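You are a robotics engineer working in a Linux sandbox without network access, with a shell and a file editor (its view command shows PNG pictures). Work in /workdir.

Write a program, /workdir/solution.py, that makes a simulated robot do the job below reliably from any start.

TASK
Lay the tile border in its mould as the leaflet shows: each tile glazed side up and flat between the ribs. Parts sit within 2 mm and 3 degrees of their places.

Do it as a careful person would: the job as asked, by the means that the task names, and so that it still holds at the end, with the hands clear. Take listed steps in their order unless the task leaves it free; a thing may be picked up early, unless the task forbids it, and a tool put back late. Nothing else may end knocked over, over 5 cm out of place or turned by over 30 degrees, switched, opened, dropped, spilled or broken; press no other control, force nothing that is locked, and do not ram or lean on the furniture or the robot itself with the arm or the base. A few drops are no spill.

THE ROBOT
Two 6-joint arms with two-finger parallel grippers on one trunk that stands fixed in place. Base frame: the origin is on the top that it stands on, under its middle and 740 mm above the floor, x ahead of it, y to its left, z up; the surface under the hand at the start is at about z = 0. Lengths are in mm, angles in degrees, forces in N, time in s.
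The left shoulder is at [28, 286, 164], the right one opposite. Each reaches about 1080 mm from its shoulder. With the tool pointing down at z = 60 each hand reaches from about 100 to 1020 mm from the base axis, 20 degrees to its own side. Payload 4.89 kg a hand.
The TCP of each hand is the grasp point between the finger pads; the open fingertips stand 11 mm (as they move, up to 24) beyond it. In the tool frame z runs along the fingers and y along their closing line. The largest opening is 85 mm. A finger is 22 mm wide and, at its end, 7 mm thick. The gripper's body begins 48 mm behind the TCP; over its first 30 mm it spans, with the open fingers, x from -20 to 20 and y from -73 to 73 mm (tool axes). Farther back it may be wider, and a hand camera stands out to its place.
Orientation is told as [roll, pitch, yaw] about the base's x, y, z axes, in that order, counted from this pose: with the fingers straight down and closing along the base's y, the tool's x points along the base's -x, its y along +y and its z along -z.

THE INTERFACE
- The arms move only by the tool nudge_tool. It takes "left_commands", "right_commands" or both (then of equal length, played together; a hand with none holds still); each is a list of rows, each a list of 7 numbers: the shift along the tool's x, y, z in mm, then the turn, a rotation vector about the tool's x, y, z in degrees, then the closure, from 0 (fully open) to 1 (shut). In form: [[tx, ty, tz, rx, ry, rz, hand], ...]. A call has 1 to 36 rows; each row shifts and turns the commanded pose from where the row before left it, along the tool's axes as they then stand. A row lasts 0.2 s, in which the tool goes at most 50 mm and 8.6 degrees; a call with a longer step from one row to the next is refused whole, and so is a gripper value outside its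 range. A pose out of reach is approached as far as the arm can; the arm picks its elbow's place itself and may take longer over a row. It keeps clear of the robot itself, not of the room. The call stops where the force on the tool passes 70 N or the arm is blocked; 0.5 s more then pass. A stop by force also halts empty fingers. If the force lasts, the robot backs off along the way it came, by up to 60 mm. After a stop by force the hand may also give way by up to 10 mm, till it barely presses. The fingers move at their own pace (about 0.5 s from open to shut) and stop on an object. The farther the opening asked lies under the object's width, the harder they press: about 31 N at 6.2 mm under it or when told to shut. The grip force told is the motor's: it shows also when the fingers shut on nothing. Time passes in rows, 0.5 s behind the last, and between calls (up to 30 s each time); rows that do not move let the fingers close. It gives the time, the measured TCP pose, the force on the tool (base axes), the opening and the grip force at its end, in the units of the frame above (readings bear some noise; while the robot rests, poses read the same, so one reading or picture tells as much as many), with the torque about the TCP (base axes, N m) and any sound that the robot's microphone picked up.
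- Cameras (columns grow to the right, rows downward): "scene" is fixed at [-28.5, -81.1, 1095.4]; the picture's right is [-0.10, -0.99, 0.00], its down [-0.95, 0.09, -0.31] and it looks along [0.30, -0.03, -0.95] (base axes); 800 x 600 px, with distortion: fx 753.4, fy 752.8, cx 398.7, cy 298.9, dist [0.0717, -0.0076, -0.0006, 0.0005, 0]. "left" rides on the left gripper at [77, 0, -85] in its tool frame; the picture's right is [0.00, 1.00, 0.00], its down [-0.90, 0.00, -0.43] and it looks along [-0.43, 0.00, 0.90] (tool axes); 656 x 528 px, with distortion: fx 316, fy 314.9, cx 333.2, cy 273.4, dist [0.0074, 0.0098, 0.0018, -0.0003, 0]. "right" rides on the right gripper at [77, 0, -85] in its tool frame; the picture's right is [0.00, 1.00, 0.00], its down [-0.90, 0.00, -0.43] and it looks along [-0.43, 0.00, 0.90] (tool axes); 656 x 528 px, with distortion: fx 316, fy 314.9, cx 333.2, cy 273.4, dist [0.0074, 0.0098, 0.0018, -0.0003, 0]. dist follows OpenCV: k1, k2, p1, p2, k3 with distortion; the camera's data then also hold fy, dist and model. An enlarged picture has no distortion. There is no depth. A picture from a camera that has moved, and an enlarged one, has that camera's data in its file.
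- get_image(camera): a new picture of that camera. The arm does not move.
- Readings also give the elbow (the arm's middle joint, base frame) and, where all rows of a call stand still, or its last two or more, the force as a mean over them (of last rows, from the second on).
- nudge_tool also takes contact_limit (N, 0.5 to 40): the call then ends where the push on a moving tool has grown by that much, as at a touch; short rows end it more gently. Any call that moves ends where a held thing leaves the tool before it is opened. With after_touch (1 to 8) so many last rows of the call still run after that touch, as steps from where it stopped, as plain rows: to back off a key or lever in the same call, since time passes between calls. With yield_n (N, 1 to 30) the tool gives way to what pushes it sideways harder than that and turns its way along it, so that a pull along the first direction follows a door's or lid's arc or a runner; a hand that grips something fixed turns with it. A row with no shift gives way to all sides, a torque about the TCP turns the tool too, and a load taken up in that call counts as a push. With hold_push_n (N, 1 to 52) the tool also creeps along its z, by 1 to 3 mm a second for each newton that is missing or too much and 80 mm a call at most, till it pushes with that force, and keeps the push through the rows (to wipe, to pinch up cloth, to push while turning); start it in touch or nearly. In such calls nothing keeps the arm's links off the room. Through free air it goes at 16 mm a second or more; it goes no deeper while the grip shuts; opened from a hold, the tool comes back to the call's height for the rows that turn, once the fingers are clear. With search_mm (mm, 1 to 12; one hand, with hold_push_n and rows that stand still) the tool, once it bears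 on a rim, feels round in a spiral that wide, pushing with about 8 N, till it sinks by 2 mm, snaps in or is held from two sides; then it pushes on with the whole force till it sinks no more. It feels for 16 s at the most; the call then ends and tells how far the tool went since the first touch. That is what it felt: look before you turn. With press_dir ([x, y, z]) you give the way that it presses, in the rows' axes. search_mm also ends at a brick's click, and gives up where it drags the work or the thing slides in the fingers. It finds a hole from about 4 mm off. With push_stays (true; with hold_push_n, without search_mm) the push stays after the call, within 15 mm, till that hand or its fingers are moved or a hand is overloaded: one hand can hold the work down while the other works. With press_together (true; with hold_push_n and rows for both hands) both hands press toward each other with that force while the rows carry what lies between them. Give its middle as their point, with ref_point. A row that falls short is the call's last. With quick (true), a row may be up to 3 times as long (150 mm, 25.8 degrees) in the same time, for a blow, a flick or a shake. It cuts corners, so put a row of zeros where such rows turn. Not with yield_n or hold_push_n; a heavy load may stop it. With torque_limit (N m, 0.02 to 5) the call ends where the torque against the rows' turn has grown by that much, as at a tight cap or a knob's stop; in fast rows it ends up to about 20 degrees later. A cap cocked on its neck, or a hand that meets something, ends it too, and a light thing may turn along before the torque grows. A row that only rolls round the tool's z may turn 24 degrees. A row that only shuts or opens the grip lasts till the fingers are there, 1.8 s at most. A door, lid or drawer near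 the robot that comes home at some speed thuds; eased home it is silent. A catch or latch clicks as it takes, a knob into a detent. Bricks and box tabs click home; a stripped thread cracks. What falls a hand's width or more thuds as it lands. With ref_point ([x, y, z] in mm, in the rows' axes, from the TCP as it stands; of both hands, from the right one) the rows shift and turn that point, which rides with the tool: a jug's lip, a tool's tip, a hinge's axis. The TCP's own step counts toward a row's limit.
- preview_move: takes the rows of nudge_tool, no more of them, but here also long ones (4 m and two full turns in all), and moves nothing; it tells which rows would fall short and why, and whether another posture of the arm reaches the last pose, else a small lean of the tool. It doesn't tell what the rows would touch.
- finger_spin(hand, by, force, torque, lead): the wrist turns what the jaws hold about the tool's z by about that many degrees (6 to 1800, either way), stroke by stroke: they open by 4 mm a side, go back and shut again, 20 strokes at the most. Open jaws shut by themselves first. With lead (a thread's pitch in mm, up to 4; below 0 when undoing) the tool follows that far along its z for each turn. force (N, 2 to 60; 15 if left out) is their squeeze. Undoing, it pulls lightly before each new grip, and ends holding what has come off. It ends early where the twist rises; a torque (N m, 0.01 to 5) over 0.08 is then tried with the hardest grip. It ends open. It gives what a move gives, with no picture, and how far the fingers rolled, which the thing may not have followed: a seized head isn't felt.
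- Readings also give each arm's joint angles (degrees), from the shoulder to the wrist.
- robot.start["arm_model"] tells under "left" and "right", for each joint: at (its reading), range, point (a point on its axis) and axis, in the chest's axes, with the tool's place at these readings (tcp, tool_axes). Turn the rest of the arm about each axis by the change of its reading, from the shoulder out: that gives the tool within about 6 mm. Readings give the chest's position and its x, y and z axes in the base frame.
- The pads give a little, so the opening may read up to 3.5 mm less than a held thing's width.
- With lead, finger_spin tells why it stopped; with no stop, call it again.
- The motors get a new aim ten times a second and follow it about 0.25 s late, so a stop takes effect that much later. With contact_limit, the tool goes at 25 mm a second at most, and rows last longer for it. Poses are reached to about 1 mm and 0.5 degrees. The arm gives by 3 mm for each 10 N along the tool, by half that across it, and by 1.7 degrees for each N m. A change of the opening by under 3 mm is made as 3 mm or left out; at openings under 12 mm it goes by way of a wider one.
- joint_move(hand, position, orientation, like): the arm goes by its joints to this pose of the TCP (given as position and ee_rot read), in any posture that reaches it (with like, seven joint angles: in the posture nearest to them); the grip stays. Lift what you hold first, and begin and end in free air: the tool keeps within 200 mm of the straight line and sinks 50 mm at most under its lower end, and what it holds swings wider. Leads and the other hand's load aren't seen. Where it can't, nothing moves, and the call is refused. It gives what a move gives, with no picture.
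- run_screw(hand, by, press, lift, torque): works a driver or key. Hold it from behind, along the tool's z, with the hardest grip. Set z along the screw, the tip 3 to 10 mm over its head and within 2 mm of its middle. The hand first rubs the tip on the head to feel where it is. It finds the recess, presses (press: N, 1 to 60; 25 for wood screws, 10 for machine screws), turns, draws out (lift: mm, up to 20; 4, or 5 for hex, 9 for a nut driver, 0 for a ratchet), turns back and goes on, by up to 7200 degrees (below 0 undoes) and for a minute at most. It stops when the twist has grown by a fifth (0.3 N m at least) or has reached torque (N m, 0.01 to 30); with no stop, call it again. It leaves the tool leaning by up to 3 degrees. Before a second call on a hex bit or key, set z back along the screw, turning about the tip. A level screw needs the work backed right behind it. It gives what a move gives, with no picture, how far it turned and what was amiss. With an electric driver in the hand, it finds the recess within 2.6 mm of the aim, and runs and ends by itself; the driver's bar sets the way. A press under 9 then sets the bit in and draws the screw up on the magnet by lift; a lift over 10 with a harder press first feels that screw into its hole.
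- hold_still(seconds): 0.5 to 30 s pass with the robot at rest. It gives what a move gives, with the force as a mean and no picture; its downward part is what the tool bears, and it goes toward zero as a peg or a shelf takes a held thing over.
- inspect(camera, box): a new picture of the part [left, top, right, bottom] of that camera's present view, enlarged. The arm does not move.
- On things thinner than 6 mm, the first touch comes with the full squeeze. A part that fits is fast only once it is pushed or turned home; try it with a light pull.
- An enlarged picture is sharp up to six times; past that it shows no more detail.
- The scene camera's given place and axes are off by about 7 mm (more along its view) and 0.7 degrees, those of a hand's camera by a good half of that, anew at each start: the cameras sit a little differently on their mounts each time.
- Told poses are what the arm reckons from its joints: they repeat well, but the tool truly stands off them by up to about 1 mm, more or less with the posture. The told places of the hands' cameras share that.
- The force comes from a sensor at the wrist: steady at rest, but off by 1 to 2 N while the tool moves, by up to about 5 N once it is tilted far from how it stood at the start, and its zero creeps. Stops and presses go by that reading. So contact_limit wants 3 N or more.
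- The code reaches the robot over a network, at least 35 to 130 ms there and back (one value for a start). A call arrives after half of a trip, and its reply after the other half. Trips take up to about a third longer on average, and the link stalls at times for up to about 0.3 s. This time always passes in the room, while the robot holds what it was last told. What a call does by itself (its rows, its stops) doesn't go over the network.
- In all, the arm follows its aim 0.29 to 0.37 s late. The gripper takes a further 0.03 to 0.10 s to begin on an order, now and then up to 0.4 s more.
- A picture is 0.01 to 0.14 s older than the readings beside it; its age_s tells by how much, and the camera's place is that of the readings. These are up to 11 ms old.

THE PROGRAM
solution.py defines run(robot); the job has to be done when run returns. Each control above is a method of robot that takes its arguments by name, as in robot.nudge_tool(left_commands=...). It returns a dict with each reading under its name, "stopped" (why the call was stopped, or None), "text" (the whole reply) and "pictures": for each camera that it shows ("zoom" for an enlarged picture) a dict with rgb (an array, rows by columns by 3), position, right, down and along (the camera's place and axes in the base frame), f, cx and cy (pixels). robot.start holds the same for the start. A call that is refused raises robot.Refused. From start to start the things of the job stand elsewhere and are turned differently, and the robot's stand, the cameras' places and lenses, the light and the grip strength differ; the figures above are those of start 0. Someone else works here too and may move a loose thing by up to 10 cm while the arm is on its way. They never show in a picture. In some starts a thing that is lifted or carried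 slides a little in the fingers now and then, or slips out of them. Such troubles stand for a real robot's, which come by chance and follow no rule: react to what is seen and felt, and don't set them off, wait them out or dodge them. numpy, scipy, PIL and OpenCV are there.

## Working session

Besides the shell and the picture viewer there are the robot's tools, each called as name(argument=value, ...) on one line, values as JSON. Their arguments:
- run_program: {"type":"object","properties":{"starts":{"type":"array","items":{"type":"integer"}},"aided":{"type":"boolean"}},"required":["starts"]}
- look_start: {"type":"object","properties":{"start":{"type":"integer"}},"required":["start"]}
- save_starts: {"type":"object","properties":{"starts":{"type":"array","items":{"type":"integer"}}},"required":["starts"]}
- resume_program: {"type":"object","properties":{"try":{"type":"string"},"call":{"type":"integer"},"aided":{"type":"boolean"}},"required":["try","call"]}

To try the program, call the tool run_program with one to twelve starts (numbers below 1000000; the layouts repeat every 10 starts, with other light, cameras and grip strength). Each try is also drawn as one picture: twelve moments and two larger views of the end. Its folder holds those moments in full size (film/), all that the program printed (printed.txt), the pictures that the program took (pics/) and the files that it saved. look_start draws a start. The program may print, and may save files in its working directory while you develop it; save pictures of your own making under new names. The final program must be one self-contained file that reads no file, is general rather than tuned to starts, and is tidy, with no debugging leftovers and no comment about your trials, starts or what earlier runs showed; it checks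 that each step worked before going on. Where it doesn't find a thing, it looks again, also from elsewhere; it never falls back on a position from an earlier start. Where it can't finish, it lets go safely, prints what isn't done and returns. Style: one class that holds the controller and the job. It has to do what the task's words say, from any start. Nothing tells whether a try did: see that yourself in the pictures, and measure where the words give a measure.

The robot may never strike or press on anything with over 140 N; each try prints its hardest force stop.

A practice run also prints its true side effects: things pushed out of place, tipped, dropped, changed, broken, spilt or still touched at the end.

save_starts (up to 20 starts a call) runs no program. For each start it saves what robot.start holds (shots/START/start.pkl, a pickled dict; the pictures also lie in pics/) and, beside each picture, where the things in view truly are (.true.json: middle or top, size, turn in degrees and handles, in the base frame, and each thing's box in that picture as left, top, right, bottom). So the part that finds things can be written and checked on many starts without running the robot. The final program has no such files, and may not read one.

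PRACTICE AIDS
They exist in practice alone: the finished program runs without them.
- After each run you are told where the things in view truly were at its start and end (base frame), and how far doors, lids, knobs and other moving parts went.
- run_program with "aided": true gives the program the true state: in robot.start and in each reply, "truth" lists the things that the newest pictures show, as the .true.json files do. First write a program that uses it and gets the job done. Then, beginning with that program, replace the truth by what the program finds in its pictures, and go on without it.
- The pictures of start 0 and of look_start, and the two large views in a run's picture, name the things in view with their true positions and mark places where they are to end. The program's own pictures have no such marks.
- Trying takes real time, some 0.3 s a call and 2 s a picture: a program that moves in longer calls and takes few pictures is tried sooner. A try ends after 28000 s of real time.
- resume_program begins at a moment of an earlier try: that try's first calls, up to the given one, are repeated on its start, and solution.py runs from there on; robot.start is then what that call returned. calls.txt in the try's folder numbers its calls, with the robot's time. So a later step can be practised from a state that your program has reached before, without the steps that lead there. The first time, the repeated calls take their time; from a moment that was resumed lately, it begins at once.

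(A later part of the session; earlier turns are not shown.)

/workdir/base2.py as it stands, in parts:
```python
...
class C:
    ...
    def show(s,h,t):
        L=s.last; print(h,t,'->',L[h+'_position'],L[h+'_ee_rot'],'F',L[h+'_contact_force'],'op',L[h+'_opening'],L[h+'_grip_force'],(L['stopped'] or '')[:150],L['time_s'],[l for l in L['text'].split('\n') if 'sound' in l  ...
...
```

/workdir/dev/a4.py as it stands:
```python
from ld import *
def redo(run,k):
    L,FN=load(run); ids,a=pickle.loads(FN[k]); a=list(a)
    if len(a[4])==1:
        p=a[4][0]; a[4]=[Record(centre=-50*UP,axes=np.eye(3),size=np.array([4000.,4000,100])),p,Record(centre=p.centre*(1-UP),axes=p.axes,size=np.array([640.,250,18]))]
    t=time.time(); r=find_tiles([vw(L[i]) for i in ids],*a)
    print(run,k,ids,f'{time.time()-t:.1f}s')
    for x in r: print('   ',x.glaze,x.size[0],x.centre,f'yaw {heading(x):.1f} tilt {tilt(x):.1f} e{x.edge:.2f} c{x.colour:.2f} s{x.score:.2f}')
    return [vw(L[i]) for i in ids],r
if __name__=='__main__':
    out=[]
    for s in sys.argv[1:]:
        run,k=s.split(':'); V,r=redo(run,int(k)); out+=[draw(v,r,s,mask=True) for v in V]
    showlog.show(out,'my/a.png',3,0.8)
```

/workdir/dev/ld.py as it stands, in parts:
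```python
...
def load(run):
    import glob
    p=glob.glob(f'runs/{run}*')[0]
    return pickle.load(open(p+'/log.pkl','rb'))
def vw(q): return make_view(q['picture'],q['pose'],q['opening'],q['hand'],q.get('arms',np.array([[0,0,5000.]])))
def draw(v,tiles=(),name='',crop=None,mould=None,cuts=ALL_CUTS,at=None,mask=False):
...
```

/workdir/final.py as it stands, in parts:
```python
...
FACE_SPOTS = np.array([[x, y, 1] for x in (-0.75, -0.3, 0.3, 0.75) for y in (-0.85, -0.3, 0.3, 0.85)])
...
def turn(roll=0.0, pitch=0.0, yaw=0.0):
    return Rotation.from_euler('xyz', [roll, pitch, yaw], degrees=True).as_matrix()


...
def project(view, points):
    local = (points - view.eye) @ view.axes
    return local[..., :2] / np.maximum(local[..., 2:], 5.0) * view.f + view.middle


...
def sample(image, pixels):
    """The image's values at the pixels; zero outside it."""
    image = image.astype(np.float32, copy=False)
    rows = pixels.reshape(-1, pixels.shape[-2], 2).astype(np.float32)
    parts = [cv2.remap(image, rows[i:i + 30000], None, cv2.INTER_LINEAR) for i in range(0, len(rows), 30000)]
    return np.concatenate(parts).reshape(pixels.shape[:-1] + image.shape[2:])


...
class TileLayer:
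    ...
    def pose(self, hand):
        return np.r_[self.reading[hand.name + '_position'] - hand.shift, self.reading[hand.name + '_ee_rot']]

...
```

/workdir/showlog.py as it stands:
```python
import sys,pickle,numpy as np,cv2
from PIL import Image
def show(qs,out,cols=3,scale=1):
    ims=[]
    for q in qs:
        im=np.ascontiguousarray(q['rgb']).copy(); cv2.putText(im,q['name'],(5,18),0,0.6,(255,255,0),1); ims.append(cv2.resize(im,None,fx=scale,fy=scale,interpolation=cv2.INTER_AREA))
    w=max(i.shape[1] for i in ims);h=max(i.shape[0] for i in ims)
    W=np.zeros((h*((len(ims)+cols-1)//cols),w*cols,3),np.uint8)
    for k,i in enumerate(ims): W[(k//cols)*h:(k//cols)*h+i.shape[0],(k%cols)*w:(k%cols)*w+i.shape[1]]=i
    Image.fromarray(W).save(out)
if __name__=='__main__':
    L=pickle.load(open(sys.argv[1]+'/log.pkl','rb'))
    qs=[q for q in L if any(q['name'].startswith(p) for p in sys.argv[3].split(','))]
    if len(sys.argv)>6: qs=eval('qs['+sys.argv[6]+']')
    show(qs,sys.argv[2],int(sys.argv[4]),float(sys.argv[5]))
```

```bash
cd /workdir && sed -n 1560,1640p runs/011_start15/trace.txt | cut -c1-200; python dev/a4.py 011_start15:$(sed -n 1560,1592p runs/011_start15/trace.txt | grep '   find' | tail -1 | awk '{print $2}')
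```

```text
> shift yellow49 [ 515.3 -277.    27.4] yaw 167.7 tilt 99.7 e0.47 c0.45 t 1899.8
> pick right yellow49 [ 515.3 -277.    27.4] yaw 167.7 tilt 99.7 e0.47 c0.45 grip(w49.0 d3 op66.0 sqFalse) t 1899.8
   mv r [ 499.  -258.9   99.7  -11.5  -14.7   -9.4] err [-0.6  0.1 -0.1  0.3  0.  -0.3] op 66.4 F [0.5, -1.3, -0.6]  
   pic 200
   fit yellow49 [ 523.  -269.2   27.4] yaw 160.9 tilt 99.7 e0.28 c0.23 d [7.8 7.7 0. ]
> refind yellow49 [ 515.3 -277.    27.4] yaw 167.7 tilt 99.7 e0.47 c0.45 t 1916.5
> scan right [ 515.3 -277. ] 220 True t 1916.5
   mv r [ 515.9 -280.4  152.8    0.   -15.   100.4] err [-0.4  0.2 -0.   0.2 -0.1 -0.1] op 85.3 F [-0.5, -1.6, -1.3]  
   pic 201
   mv r [ 557.  -269.3  146.     0.     5.    10.4] err [-0.7 -0.1 -0.2 -0.2 -0.1 -0.2] op 85.3 F [-0.3, -1.5, -0.5]  
   pic 202
   mv r [ 514.6 -273.5  152.8    0.   -15.   -79.6] err [-0.  -0.2  0.2 -0.2  0.1  0.2] op 85.3 F [1.1, -1.3, -0.5]  
   pic 203
   find 38 [('yellow', 49)] 22.9s
       yellow49 [ 535.9 -442.4   28.2] yaw 174.7 tilt 94.6 e0.52 c0.46
       TRUE {'name': 'square yellow tile', 'centre': [298.0, 386.0, 15.0], 'yaw': 114.0, 'tilt': 180, 'foot_top_z': [9.0, 21.0]}
< shift True
# call 1207
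> try_cell cell(yellow,52.0,-26.0) 4 t 1929.1
> shift yellow49 [ 535.9 -442.4   28.2] yaw 174.7 tilt 94.6 e0.52 c0.46 t 1929.1
> pick right yellow49 [ 535.9 -442.4   28.2] yaw 174.7 tilt 94.6 e0.52 c0.46 grip(w49.0 d3 op66.0 sqFalse) t 1929.1
   mv r [ 517.8 -424.    99.9  -13.5  -14.6   -1.8] err [-0.1 -0.2 -0.1  0.  -0.1  0.1] op 66.4 F [-0.3, -0.9, -0.6]  
   pic 204
   fit yellow49 [ 543.9 -439.3   28.2] yaw 165.7 tilt 94.6 e0.39 c0.30 d [8. 3. 0.]
> refind yellow49 [ 535.9 -442.4   28.2] yaw 174.7 tilt 94.6 e0.52 c0.46 t 1956.1
> scan right [ 535.9 -442.4] 220 True t 1956.1
   mv r [ 535.7 -445.9  152.8    0.   -15.    86.6] err [ 0.4  0.2  0.5 -0.1  0.   0. ] op 85.3 F [-2.5, -2.9, 0.1]  
   pic 205
   mv r [ 578.4 -444.9  146.     0.     5.    -3.4] err [-1.3  1.3  3.6  0.8  0.   0.7] op 85.6 F [-11.1, 2.4, 11.3]  
   mv r [ 607.4 -445.5  174.2    0.5    5.    -3.1] err [-6.9 -0.2 -4.3 -0.1  1.1  1.7] op 85.6 F [-30.0, -0.8, 6.3]  
   mv r [ 578.4 -444.9  146.     0.     5.    -3.4] err [ 5.9  1.9 11.2  1.6 -1.2 -0.1] op 86.4 F [-17.9, 5.2, 28.3]  
   mv r [ 613.9 -445.   181.8    1.2    4.1   -3.4] err [-10.7  -1.1 -10.3  -0.7   1.8   1.9] op 86.4 F [-48.8, 1.3, 10.1]  
   mv r [ 609.7 -446.8  130.6    0.    20.    -3.4] err [-6.9  2.3 40.9  0.9 -9.8  2.3] op 85.6 F [-7.2, -0.9, 3.4]   the force on the tool passed its limit at 97
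   mv r [ 632.8 -446.   196.5    0.9   10.2   -1.1] err [-31.    1.4 -24.    0.3   2.8   0.5] op 85.3 F [-1.5, -0.9, -0.6]   the arm was blocked (hand on something outsi
   mv r [ 609.7 -446.8  130.6    0.    20.    -3.4] err [-8.3  2.  42.   1.2 -7.   2.8] op 85.3 F [-2.2, -2.2, 1.2]   the arm was blocked (hand on something outsi
   mv r [ 636.1 -448.3  107.7    0.    35.    -3.4] err [-35.2   3.5  64.9   1.2 -21.9   2.8] op 85.3 F [-1.4, -2.0, -0.5]   the arm was blocked (hand on something outsi
   mv r [ 636.1 -448.3  107.7    0.    35.    -3.4] err [-35.5   3.5  64.9   1.2 -21.9   2.7] op 85.3 F [-1.4, -1.5, -0.6]   the arm was blocked (hand on something outsi
   mv r [ 536.2 -438.9  152.8    0.   -15.   -93.4] err [0.  0.2 0.7 0.1 0.2 0. ] op 85.6 F [-0.6, -0.7, 2.0]  
   pic 206
   find 39 [('yellow', 49)] 5.0s
       yellow49 [ 534.7 -436.2   28.3] yaw 1.7 tilt 90.4 e0.53 c0.43
       TRUE {'name': 'square yellow tile', 'centre': [298.0, 386.0, 15.0], 'yaw': 114.0, 'tilt': 180, 'foot_top_z': [9.0, 21.0]}
< shift True
# call 1234
> try_cell cell(yellow,52.0,-26.0) 5 t 1977.4
> shift yellow49 [ 534.7 -436.2   28.3] yaw 1.7 tilt 90.4 e0.53 c0.43 t 1977.4
> pick right yellow49 [ 534.7 -436.2   28.3] yaw 1.7 tilt 90.4 e0.53 c0.43 grip(w49.0 d3 op66.0 sqFalse) t 1977.4
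   mv r [ 554.7 -445.4  101.2    8.    14.9    3.8] err [-3.8 -4.6  9.6 -1.2 -2.2 -2.5] op 69.9 F [-27.0, -13.8, 28.6]  
   mv r [ 581.1 -452.9  135.4    7.1   13.     1.6] err [-19.    4.4 -12.1  -1.3   2.9  -2.5] op 71.6 F [-5.9, -2.6, 7.5]   the force on the tool passed its limit at 84
   mv r [ 554.7 -445.4  101.2    8.    14.9    3.8] err [-5.2 -5.1  9.6 -1.1 -2.7 -0.6] op 69.7 F [-25.1, -13.4, 30.4]  
< shift True
# call 1242
> try_cell cell(yellow,52.0,-26.0) 6 t 1990.8
   mv r [ 579.7 -453.4  135.4    7.2   12.5    3.5] err [-20.    3.4 -14.   -1.2   2.9  -1.4] op 76.7 F [-4.7, -3.5, 1.6]   the force on the tool passed its limit at 70
> shift yellow49 [ 534.7 -436.2   28.3] yaw 1.7 tilt 90.4 e0.53 c0.43 t 1992.0
> pick right yellow49 [ 534.7 -436.2   28.3] yaw 1.7 tilt 90.4 e0.53 c0.43 grip(w49.0 d3 op66.0 sqFalse) t 1992.0
   mv r [ 554.7 -445.4  101.2    8.    14.9    3.8] err [-3.3 -4.4 11.9 -1.4 -2.2 -1.3] op 69.7 F [-25.8, -11.6, 31.6]  
   mv r [ 581.6 -452.6  137.8    6.9   13.     2.9] err [-18.4   3.2 -12.5  -0.8   3.   -2.6] op 78.0 F [-3.9, -0.4, 4.4]   the force on the tool passed its limit at 81
   mv r [ 554.7 -445.4  101.2    8.    14.9    3.8] err [-4.4 -5.  12.  -1.2 -2.6 -0.9] op 69.1 F [-27.9, -14.7, 35.5]  
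< shift True
# call 1252
> try_cell cell(yellow,52.0,-26.0) 7 t 1996.9
   mv r [ 580.5 -453.3  137.9    7.1   12.7    3.2] err [-18.8   3.2 -12.3  -1.8   3.5  -2.1] op 70.5 F [-3.8, -1.3, 3.2]   the force on the tool passed its limit at 75
> shift yellow49 [ 534.7 -436.2   28.3] yaw 1.7 tilt 90.4 e0.53 c0.43 t 1998.2
> pick right yellow49 [ 534.7 -436.2   28.3] yaw 1.7 tilt 90.4 e0.53 c0.43 grip(w49.0 d3 op66.0 sqFalse) t 1998.2
   mv r [ 554.7 -445.4  101.2    8.    14.9    3.8] err [-3.8 -4.1 12.3 -1.5 -2.5 -1.5] op 69.7 F [-29.2, -11.0, 35.8]  
   mv r [ 581.1 -452.3  138.2    6.8   12.8    2.6] err [-18.4   3.8 -13.2  -1.1   3.6  -2.1] op 78.8 F [-4.8, 0.1, 0.9]   the force on the tool passed its limit at 73
   mv r [ 554.7 -445.4  101.2    8.    14.9    3.8] err [-3.8 -4.5 13.  -1.4 -2.2 -1.3] op 68.9 F [-29.2, -9.3, 36.1]  
< shift True
# call 1262
> try_cell cell(red,91.0,-26.0) 0 t 2003.0
   mv r [ 581.1 -452.7  138.9    6.9   13.     2.9] err [-18.6   2.8 -12.6  -1.    3.3  -2.2] op 68.9 F [-4.5, -2.7, 2.8]   the force on the tool passed its limit at 74
   mv r [ 400. -330.  330.    0.    0.    0.] err [ 0.6 -3.3  1.6  0.6  0.5  0.5] op 65.1 F [-0.3, -2.0, -0.8]  
   mv r [ 429.3 -325.6  356.2    0.2    0.2    0.2] err [ 1.4 -0.5 -0.1  0.3  0.6  0.3] op 65.1 F [-0.5, -1.9, -0.4]  
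   mv r [ 400. -330.  330.    0.    0.    0.] err [ 0.4 -0.2  0.4  0.   0.1  0.2] op 65.1 F [-0.4, -1.3, -0.4]  
> shift red23 [234.2 164.8  36.2] yaw 84.2 tilt 29.5 e0.66 c0.92 t 2009.1
   mv l [400. 330. 330.   0.   0.   0.] err [ 0.4  0.  -0.7  0.1 -0.1  0. ] op 84.8 F [-1.0, 0.4, 0.2]  
< shift False
> shift red23 [234.2 164.8  36.2] yaw 84.2 tilt 29.5 e0.66 c0.92 t 2014.4
   mv r [ 400. -330.  330.    0.    0.    0.] err [ 0.1 -0.2  0.3  0.1  0.1  0.2] op 65.1 F [-0.2, -1.5, -0.7]  
   mv l [400. 330. 330.   0.   0.   0.] err [ 0.3  0.2  0.7  0.1 -0.1  0. ] op 84.8 F [-1.3, 0.2, -0.1]  
011_start15 38 [201, 202, 203] 25.1s
    yellow 49.0 [ 535.95 -442.37   28.19] yaw 174.7 tilt 94.6 e0.52 c0.46 s0.79
```

View /workdir/my/a.png

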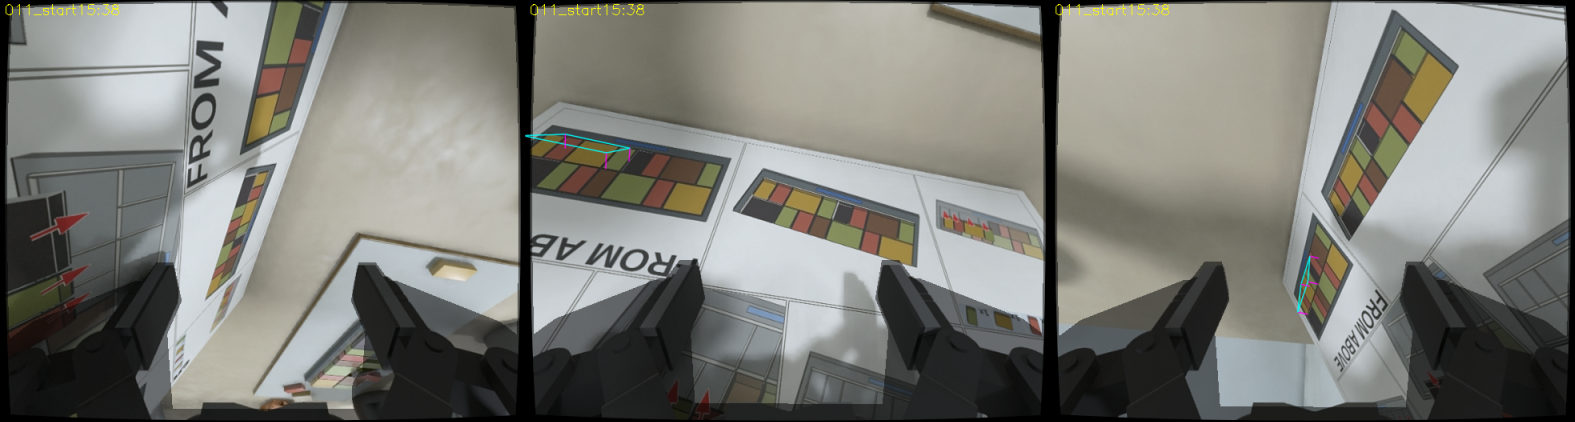

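```bash
cd /workdir && for r in runs/009_* runs/010_* runs/011_*; do grep -A1 '^< see_held [a-z]' $r/trace.txt | grep '   mould' | sed -E 's/.*\] ([0-9.]+) n([0-9]+).*/\1:\2/' | tr '\n' ' ' | cut -c1-260; echo $r; done
cat > dev/a10.py <<'EOF'
from ld import *
cases=[('011_start16',11,(253,178,15),94,23,'green'),('011_start16',12,(253,178,15),94,23,'green'),('011_start17',3,(328,-203,15),79,23,'red'),('011_start12',5,(280,-148,15),91,23,'green'),('011_start15',30,(298,386,15),114,49,'yellow')]
out=[]
for run,k,c,yaw,w,g in cases:
    L,FN=load(run); ids,a=pickle.loads(FN[k])
    for i in ids:
        v=vw(L[i]); t=Record(centre=np.array(c,float)+[1,0,0],axes=turn(yaw=yaw),size=np.array([w,49,12.]))
        d=draw(v,[],f'{run}:{k}',crop=130,at=c); d['rgb']=cv2.resize(d['rgb'],None,fx=2.6,fy=2.6,interpolation=cv2.INTER_CUBIC); out.append(d)
        px=sample(v.rgb,project(v,t.centre+(FACE_SPOTS*[.6,.6,1]*t.size/2)@t.axes.T)).mean(0)
        mat=sample(v.rgb,project(v,t.centre+(FACE_SPOTS*[0.3,0.3,-1]*t.size/2+[w/2+14,0,0])@t.axes.T)).mean(0)
        hs=lambda p: cv2.cvtColor((p/v.white).astype(np.float32).reshape(1,1,3),cv2.COLOR_RGB2HSV).ravel()
        print(run,i,px,hs(px),'beside',hs(mat))
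showlog.show(out,'my/a.png',6,0.8)
EOF
python dev/a10.py
```

```text
0.89:62 0.95:62 0.94:70 0.85:65 0.84:64 0.85:46 0.81:26 1.00:31 1.00:36 1.00:30 1.00:28 1.00:31 1.00:27 1.00:15 0.60:6 
runs/009_start10
0.88:60 0.95:61 0.90:67 0.86:63 0.78:60 0.78:45 0.73:26 1.00:32 0.88:40 1.00:31 1.00:24 1.00:31 1.00:28 1.00:21 1.00:11 
runs/009_start2
0.89:57 0.85:62 0.90:67 0.86:63 0.84:58 0.90:48 0.97:29 0.89:36 0.86:35 0.97:32 0.97:30 1.00:28 1.00:26 1.00:16 1.00:10 
runs/009_start5
0.88:56 0.94:66 0.95:64 0.80:70 0.84:62 0.92:48 0.76:29 1.00:33 0.97:29 1.00:30 1.00:32 1.00:32 0.96:26 1.00:20 0.60:6 
runs/009_start7
0.90:62 0.87:62 0.91:70 0.80:66 0.92:48 0.88:26 1.00:31 1.00:32 1.00:25 1.00:20 
runs/010_start11
0.95:59 0.91:65 0.92:66 0.74:62 0.74:58 0.71:48 0.72:29 0.87:39 1.00:30 0.92:25 1.00:30 0.90:9 
runs/010_start13
0.83:58 0.93:68 0.82:67 0.75:61 0.83:48 0.78:32 1.00:31 0.87:38 0.91:32 1.00:27 1.00:28 1.00:21 0.70:7 
runs/010_start14
0.90:59 0.89:66 0.75:59 0.81:47 0.79:29 0.88:41 0.82:45 
runs/010_start16
0.93:55 0.87:68 0.84:62 0.92:48 0.75:32 0.96:27 0.82:38 0.88:24 1.00:30 1.00:13 
runs/010_start18
0.95:59 0.78:67 0.85:48 0.72:29 0.83:41 1.00:30 1.00:34 1.00:20 
runs/010_start19
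0.78:58 0.94:65 0.79:66 0.82:62 0.83:47 0.59:29 1.00:31 0.73:37 0.00:32 1.00:40 0.00:27 0.95:20 0.00:18 0.94:16 
runs/011_start12
0.91:58 0.78:65 0.40:68 0.28:72 0.78:69 0.79:66 0.84:50 0.83:30 0.87:30 0.89:37 1.00:29 1.00:32 1.00:31 0.97:33 1.00:30 0.86:37 0.88:42 0.90:39 0.98:41 0.00:33 0.84:25 0.90:9 
runs/011_start15
0.86:59 0.87:70 0.91:67 0.72:74 0.79:58 0.87:47 0.85:27 1.00:38 0.94:34 0.84:32 0.92:36 1.00:26 1.00:17 0.90:9 
runs/011_start16
0.90:49 0.90:63 0.72:64 0.82:61 0.84:50 0.00:31 0.91:32 1.00:25 0.94:34 1.00:27 0.00:30 1.00:31 0.97:31 0.00:29 1.00:28 
runs/011_start17
011_start16 93 [177.88 174.2  161.22] [46.72  0.09  1.08] beside [198.     0.07   0.95]
011_start16 94 [173.13 169.99 157.96] [47.6   0.09  1.05] beside [192.45   0.07   0.96]
011_start16 95 [168.54 165.5  153.55] [47.86  0.09  1.03] beside [197.03   0.07   0.94]
011_start16 96 [179.   175.47 162.13] [47.43  0.09  1.08] beside [195.2    0.08   0.97]
011_start16 97 [184.27 180.96 167.41] [48.22  0.09  1.05] beside [196.81   0.07   0.95]
011_start16 98 [189.9  186.26 172.98] [47.08  0.09  1.02] beside [197.76   0.07   0.93]
011_start17 29 [184.79 182.46 169.4 ] [50.9   0.08  1.04] beside [202.93   0.08   0.71]
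011_start17 30 [190.65 188.53 175.58] [51.56  0.08  1.07] beside [202.09   0.08   0.75]
011_start17 31 [196.24 193.89 180.69] [50.93  0.08  1.03] beside [33.4   0.08  0.62]
011_start12 48 [195.59 194.22 180.8 ] [54.44  0.08  1.05] beside [199.49   0.09   0.94]
011_start12 49 [173.34 172.   159.51] [54.17  0.08  1.07] beside [200.29   0.09   0.97]
011_start12 50 [168.71 167.19 155.  ] [53.34  0.08  1.09] beside [201.13   0.09   0.95]
011_start15 175 [158.74 156.17 144.82] [48.92  0.09  1.07] beside [175.73   0.05   0.85]
011_start15 176 [120.95 119.44 106.13] [53.89  0.12  0.84] beside [144.97   0.05   0.67]
011_start15 177 [151.86 150.   138.6 ] [51.62  0.09  1.13] beside [163.2    0.05   0.76]
```

View /workdir/my/a.png

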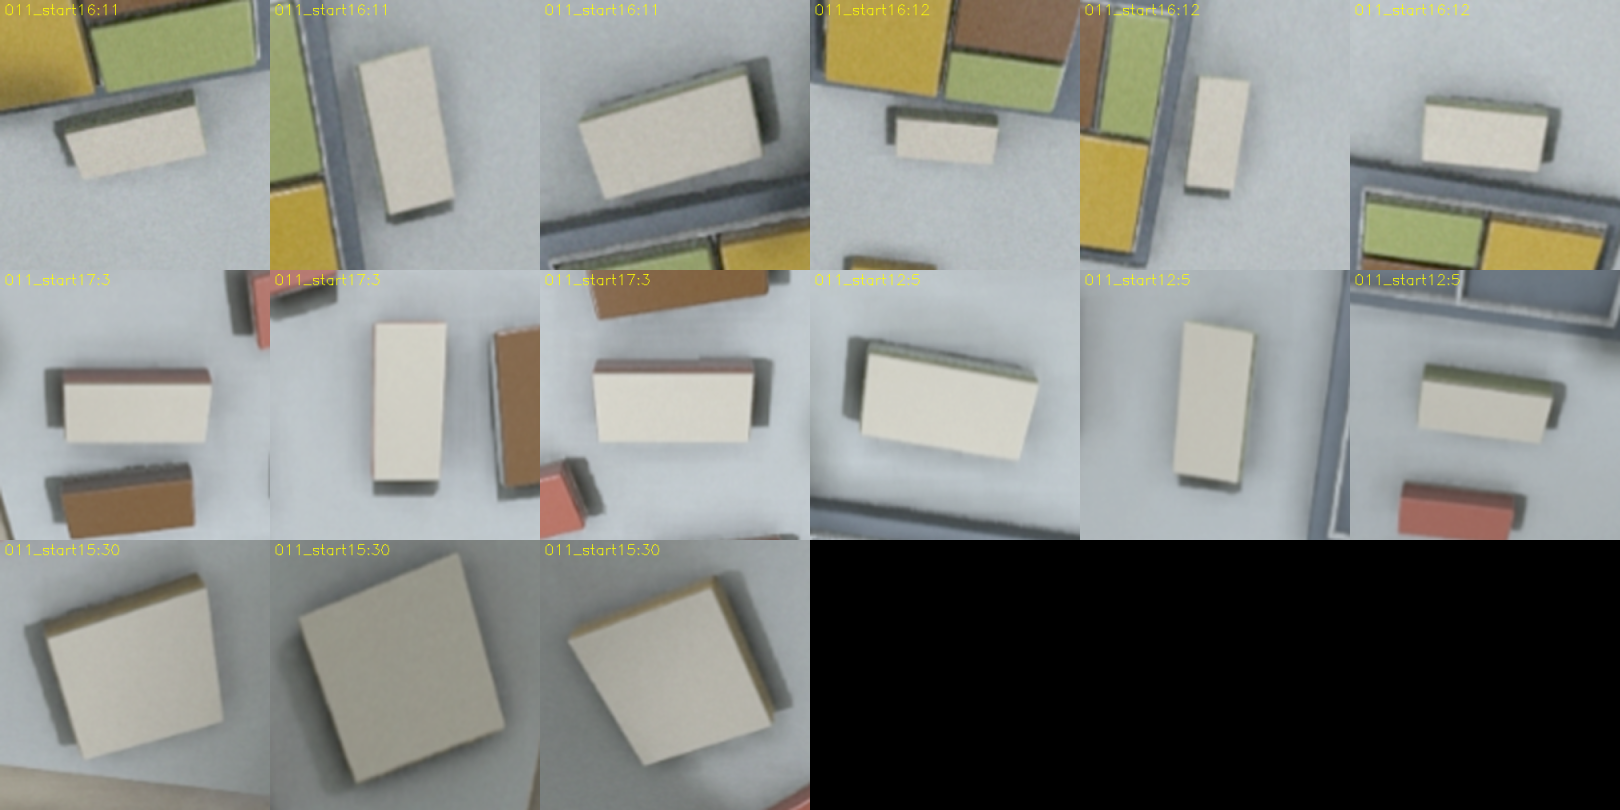

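```bash
cd /workdir && python - <<'EOF'
import json,glob
for s in range(10):
    for f in sorted(glob.glob(f'shots/{s}/**/*scene*.true.json',recursive=True))[:1]:
        d=json.load(open(f))
        d=d if isinstance(d,list) else d.get('things',d)
        for t in d:
            if 'tile' not in t['name']: print(s,{k:v for k,v in t.items() if k!='box'})
EOF
python - <<'EOF'
import sys; sys.path.insert(0,'/workdir/dev')
import os; os.chdir('/workdir')
from ld import *
L,FN=load('011_start15')
out=[]
for i in (13,14,15,200,204,205):
    v=vw(L[i]); out.append(draw(v,[],f'{i} {v.pose.round()}'))
showlog.show(out,'my/a.png',3,0.8)
EOF
```

```text
0 {'name': 'mosaic mould', 'centre': [243.0, 14.0, 16.0], 'size': [276.0, 132.0, 14.0], 'yaw': -91.0, 'tilt': 0, 'foot_top_z': [9.0, 23.0]}
1 {'name': 'mosaic mould', 'centre': [244.0, 13.0, 16.0], 'size': [276.0, 132.0, 14.0], 'yaw': -92.0, 'tilt': 0, 'foot_top_z': [9.0, 23.0]}
1 {'name': 'leaflet', 'centre': [550.0, -428.0, 133.0], 'size': [420.0, 193.0, 265.0], 'yaw': -85.0, 'tilt': 0, 'foot_top_z': [0.0, 265.0]}
2 {'name': 'mosaic mould', 'centre': [255.0, 26.0, 16.0], 'size': [276.0, 132.0, 14.0], 'yaw': -89.0, 'tilt': 0, 'foot_top_z': [9.0, 23.0]}
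3 {'name': 'mosaic mould', 'centre': [246.0, 20.0, 16.0], 'size': [276.0, 132.0, 14.0], 'yaw': -92.0, 'tilt': 0, 'foot_top_z': [9.0, 23.0]}
4 {'name': 'mosaic mould', 'centre': [239.0, 14.0, 16.0], 'size': [276.0, 132.0, 14.0], 'yaw': -91.0, 'tilt': 0, 'foot_top_z': [9.0, 23.0]}
5 {'name': 'mosaic mould', 'centre': [256.0, 125.0, 16.0], 'size': [276.0, 132.0, 14.0], 'yaw': -93.0, 'tilt': 0, 'foot_top_z': [9.0, 23.0]}
6 {'name': 'mosaic mould', 'centre': [253.0, 20.0, 16.0], 'size': [276.0, 132.0, 14.0], 'yaw': -90.0, 'tilt': 0, 'foot_top_z': [9.0, 23.0]}
7 {'name': 'mosaic mould', 'centre': [246.0, 22.0, 16.0], 'size': [276.0, 132.0, 14.0], 'yaw': -93.0, 'tilt': 0, 'foot_top_z': [9.0, 23.0]}
7 {'name': 'leaflet', 'centre': [537.0, -462.0, 133.0], 'size': [420.0, 193.0, 265.0], 'yaw': -91.0, 'tilt': 0, 'foot_top_z': [0.0, 265.0]}
8 {'name': 'mosaic mould', 'centre': [247.0, 19.0, 16.0], 'size': [276.0, 132.0, 14.0], 'yaw': -93.0, 'tilt': 0, 'foot_top_z': [9.0, 23.0]}
9 {'name': 'mosaic mould', 'centre': [251.0, -21.0, 16.0], 'size': [276.0, 132.0, 14.0], 'yaw': -88.0, 'tilt': 0, 'foot_top_z': [9.0, 23.0]}
```

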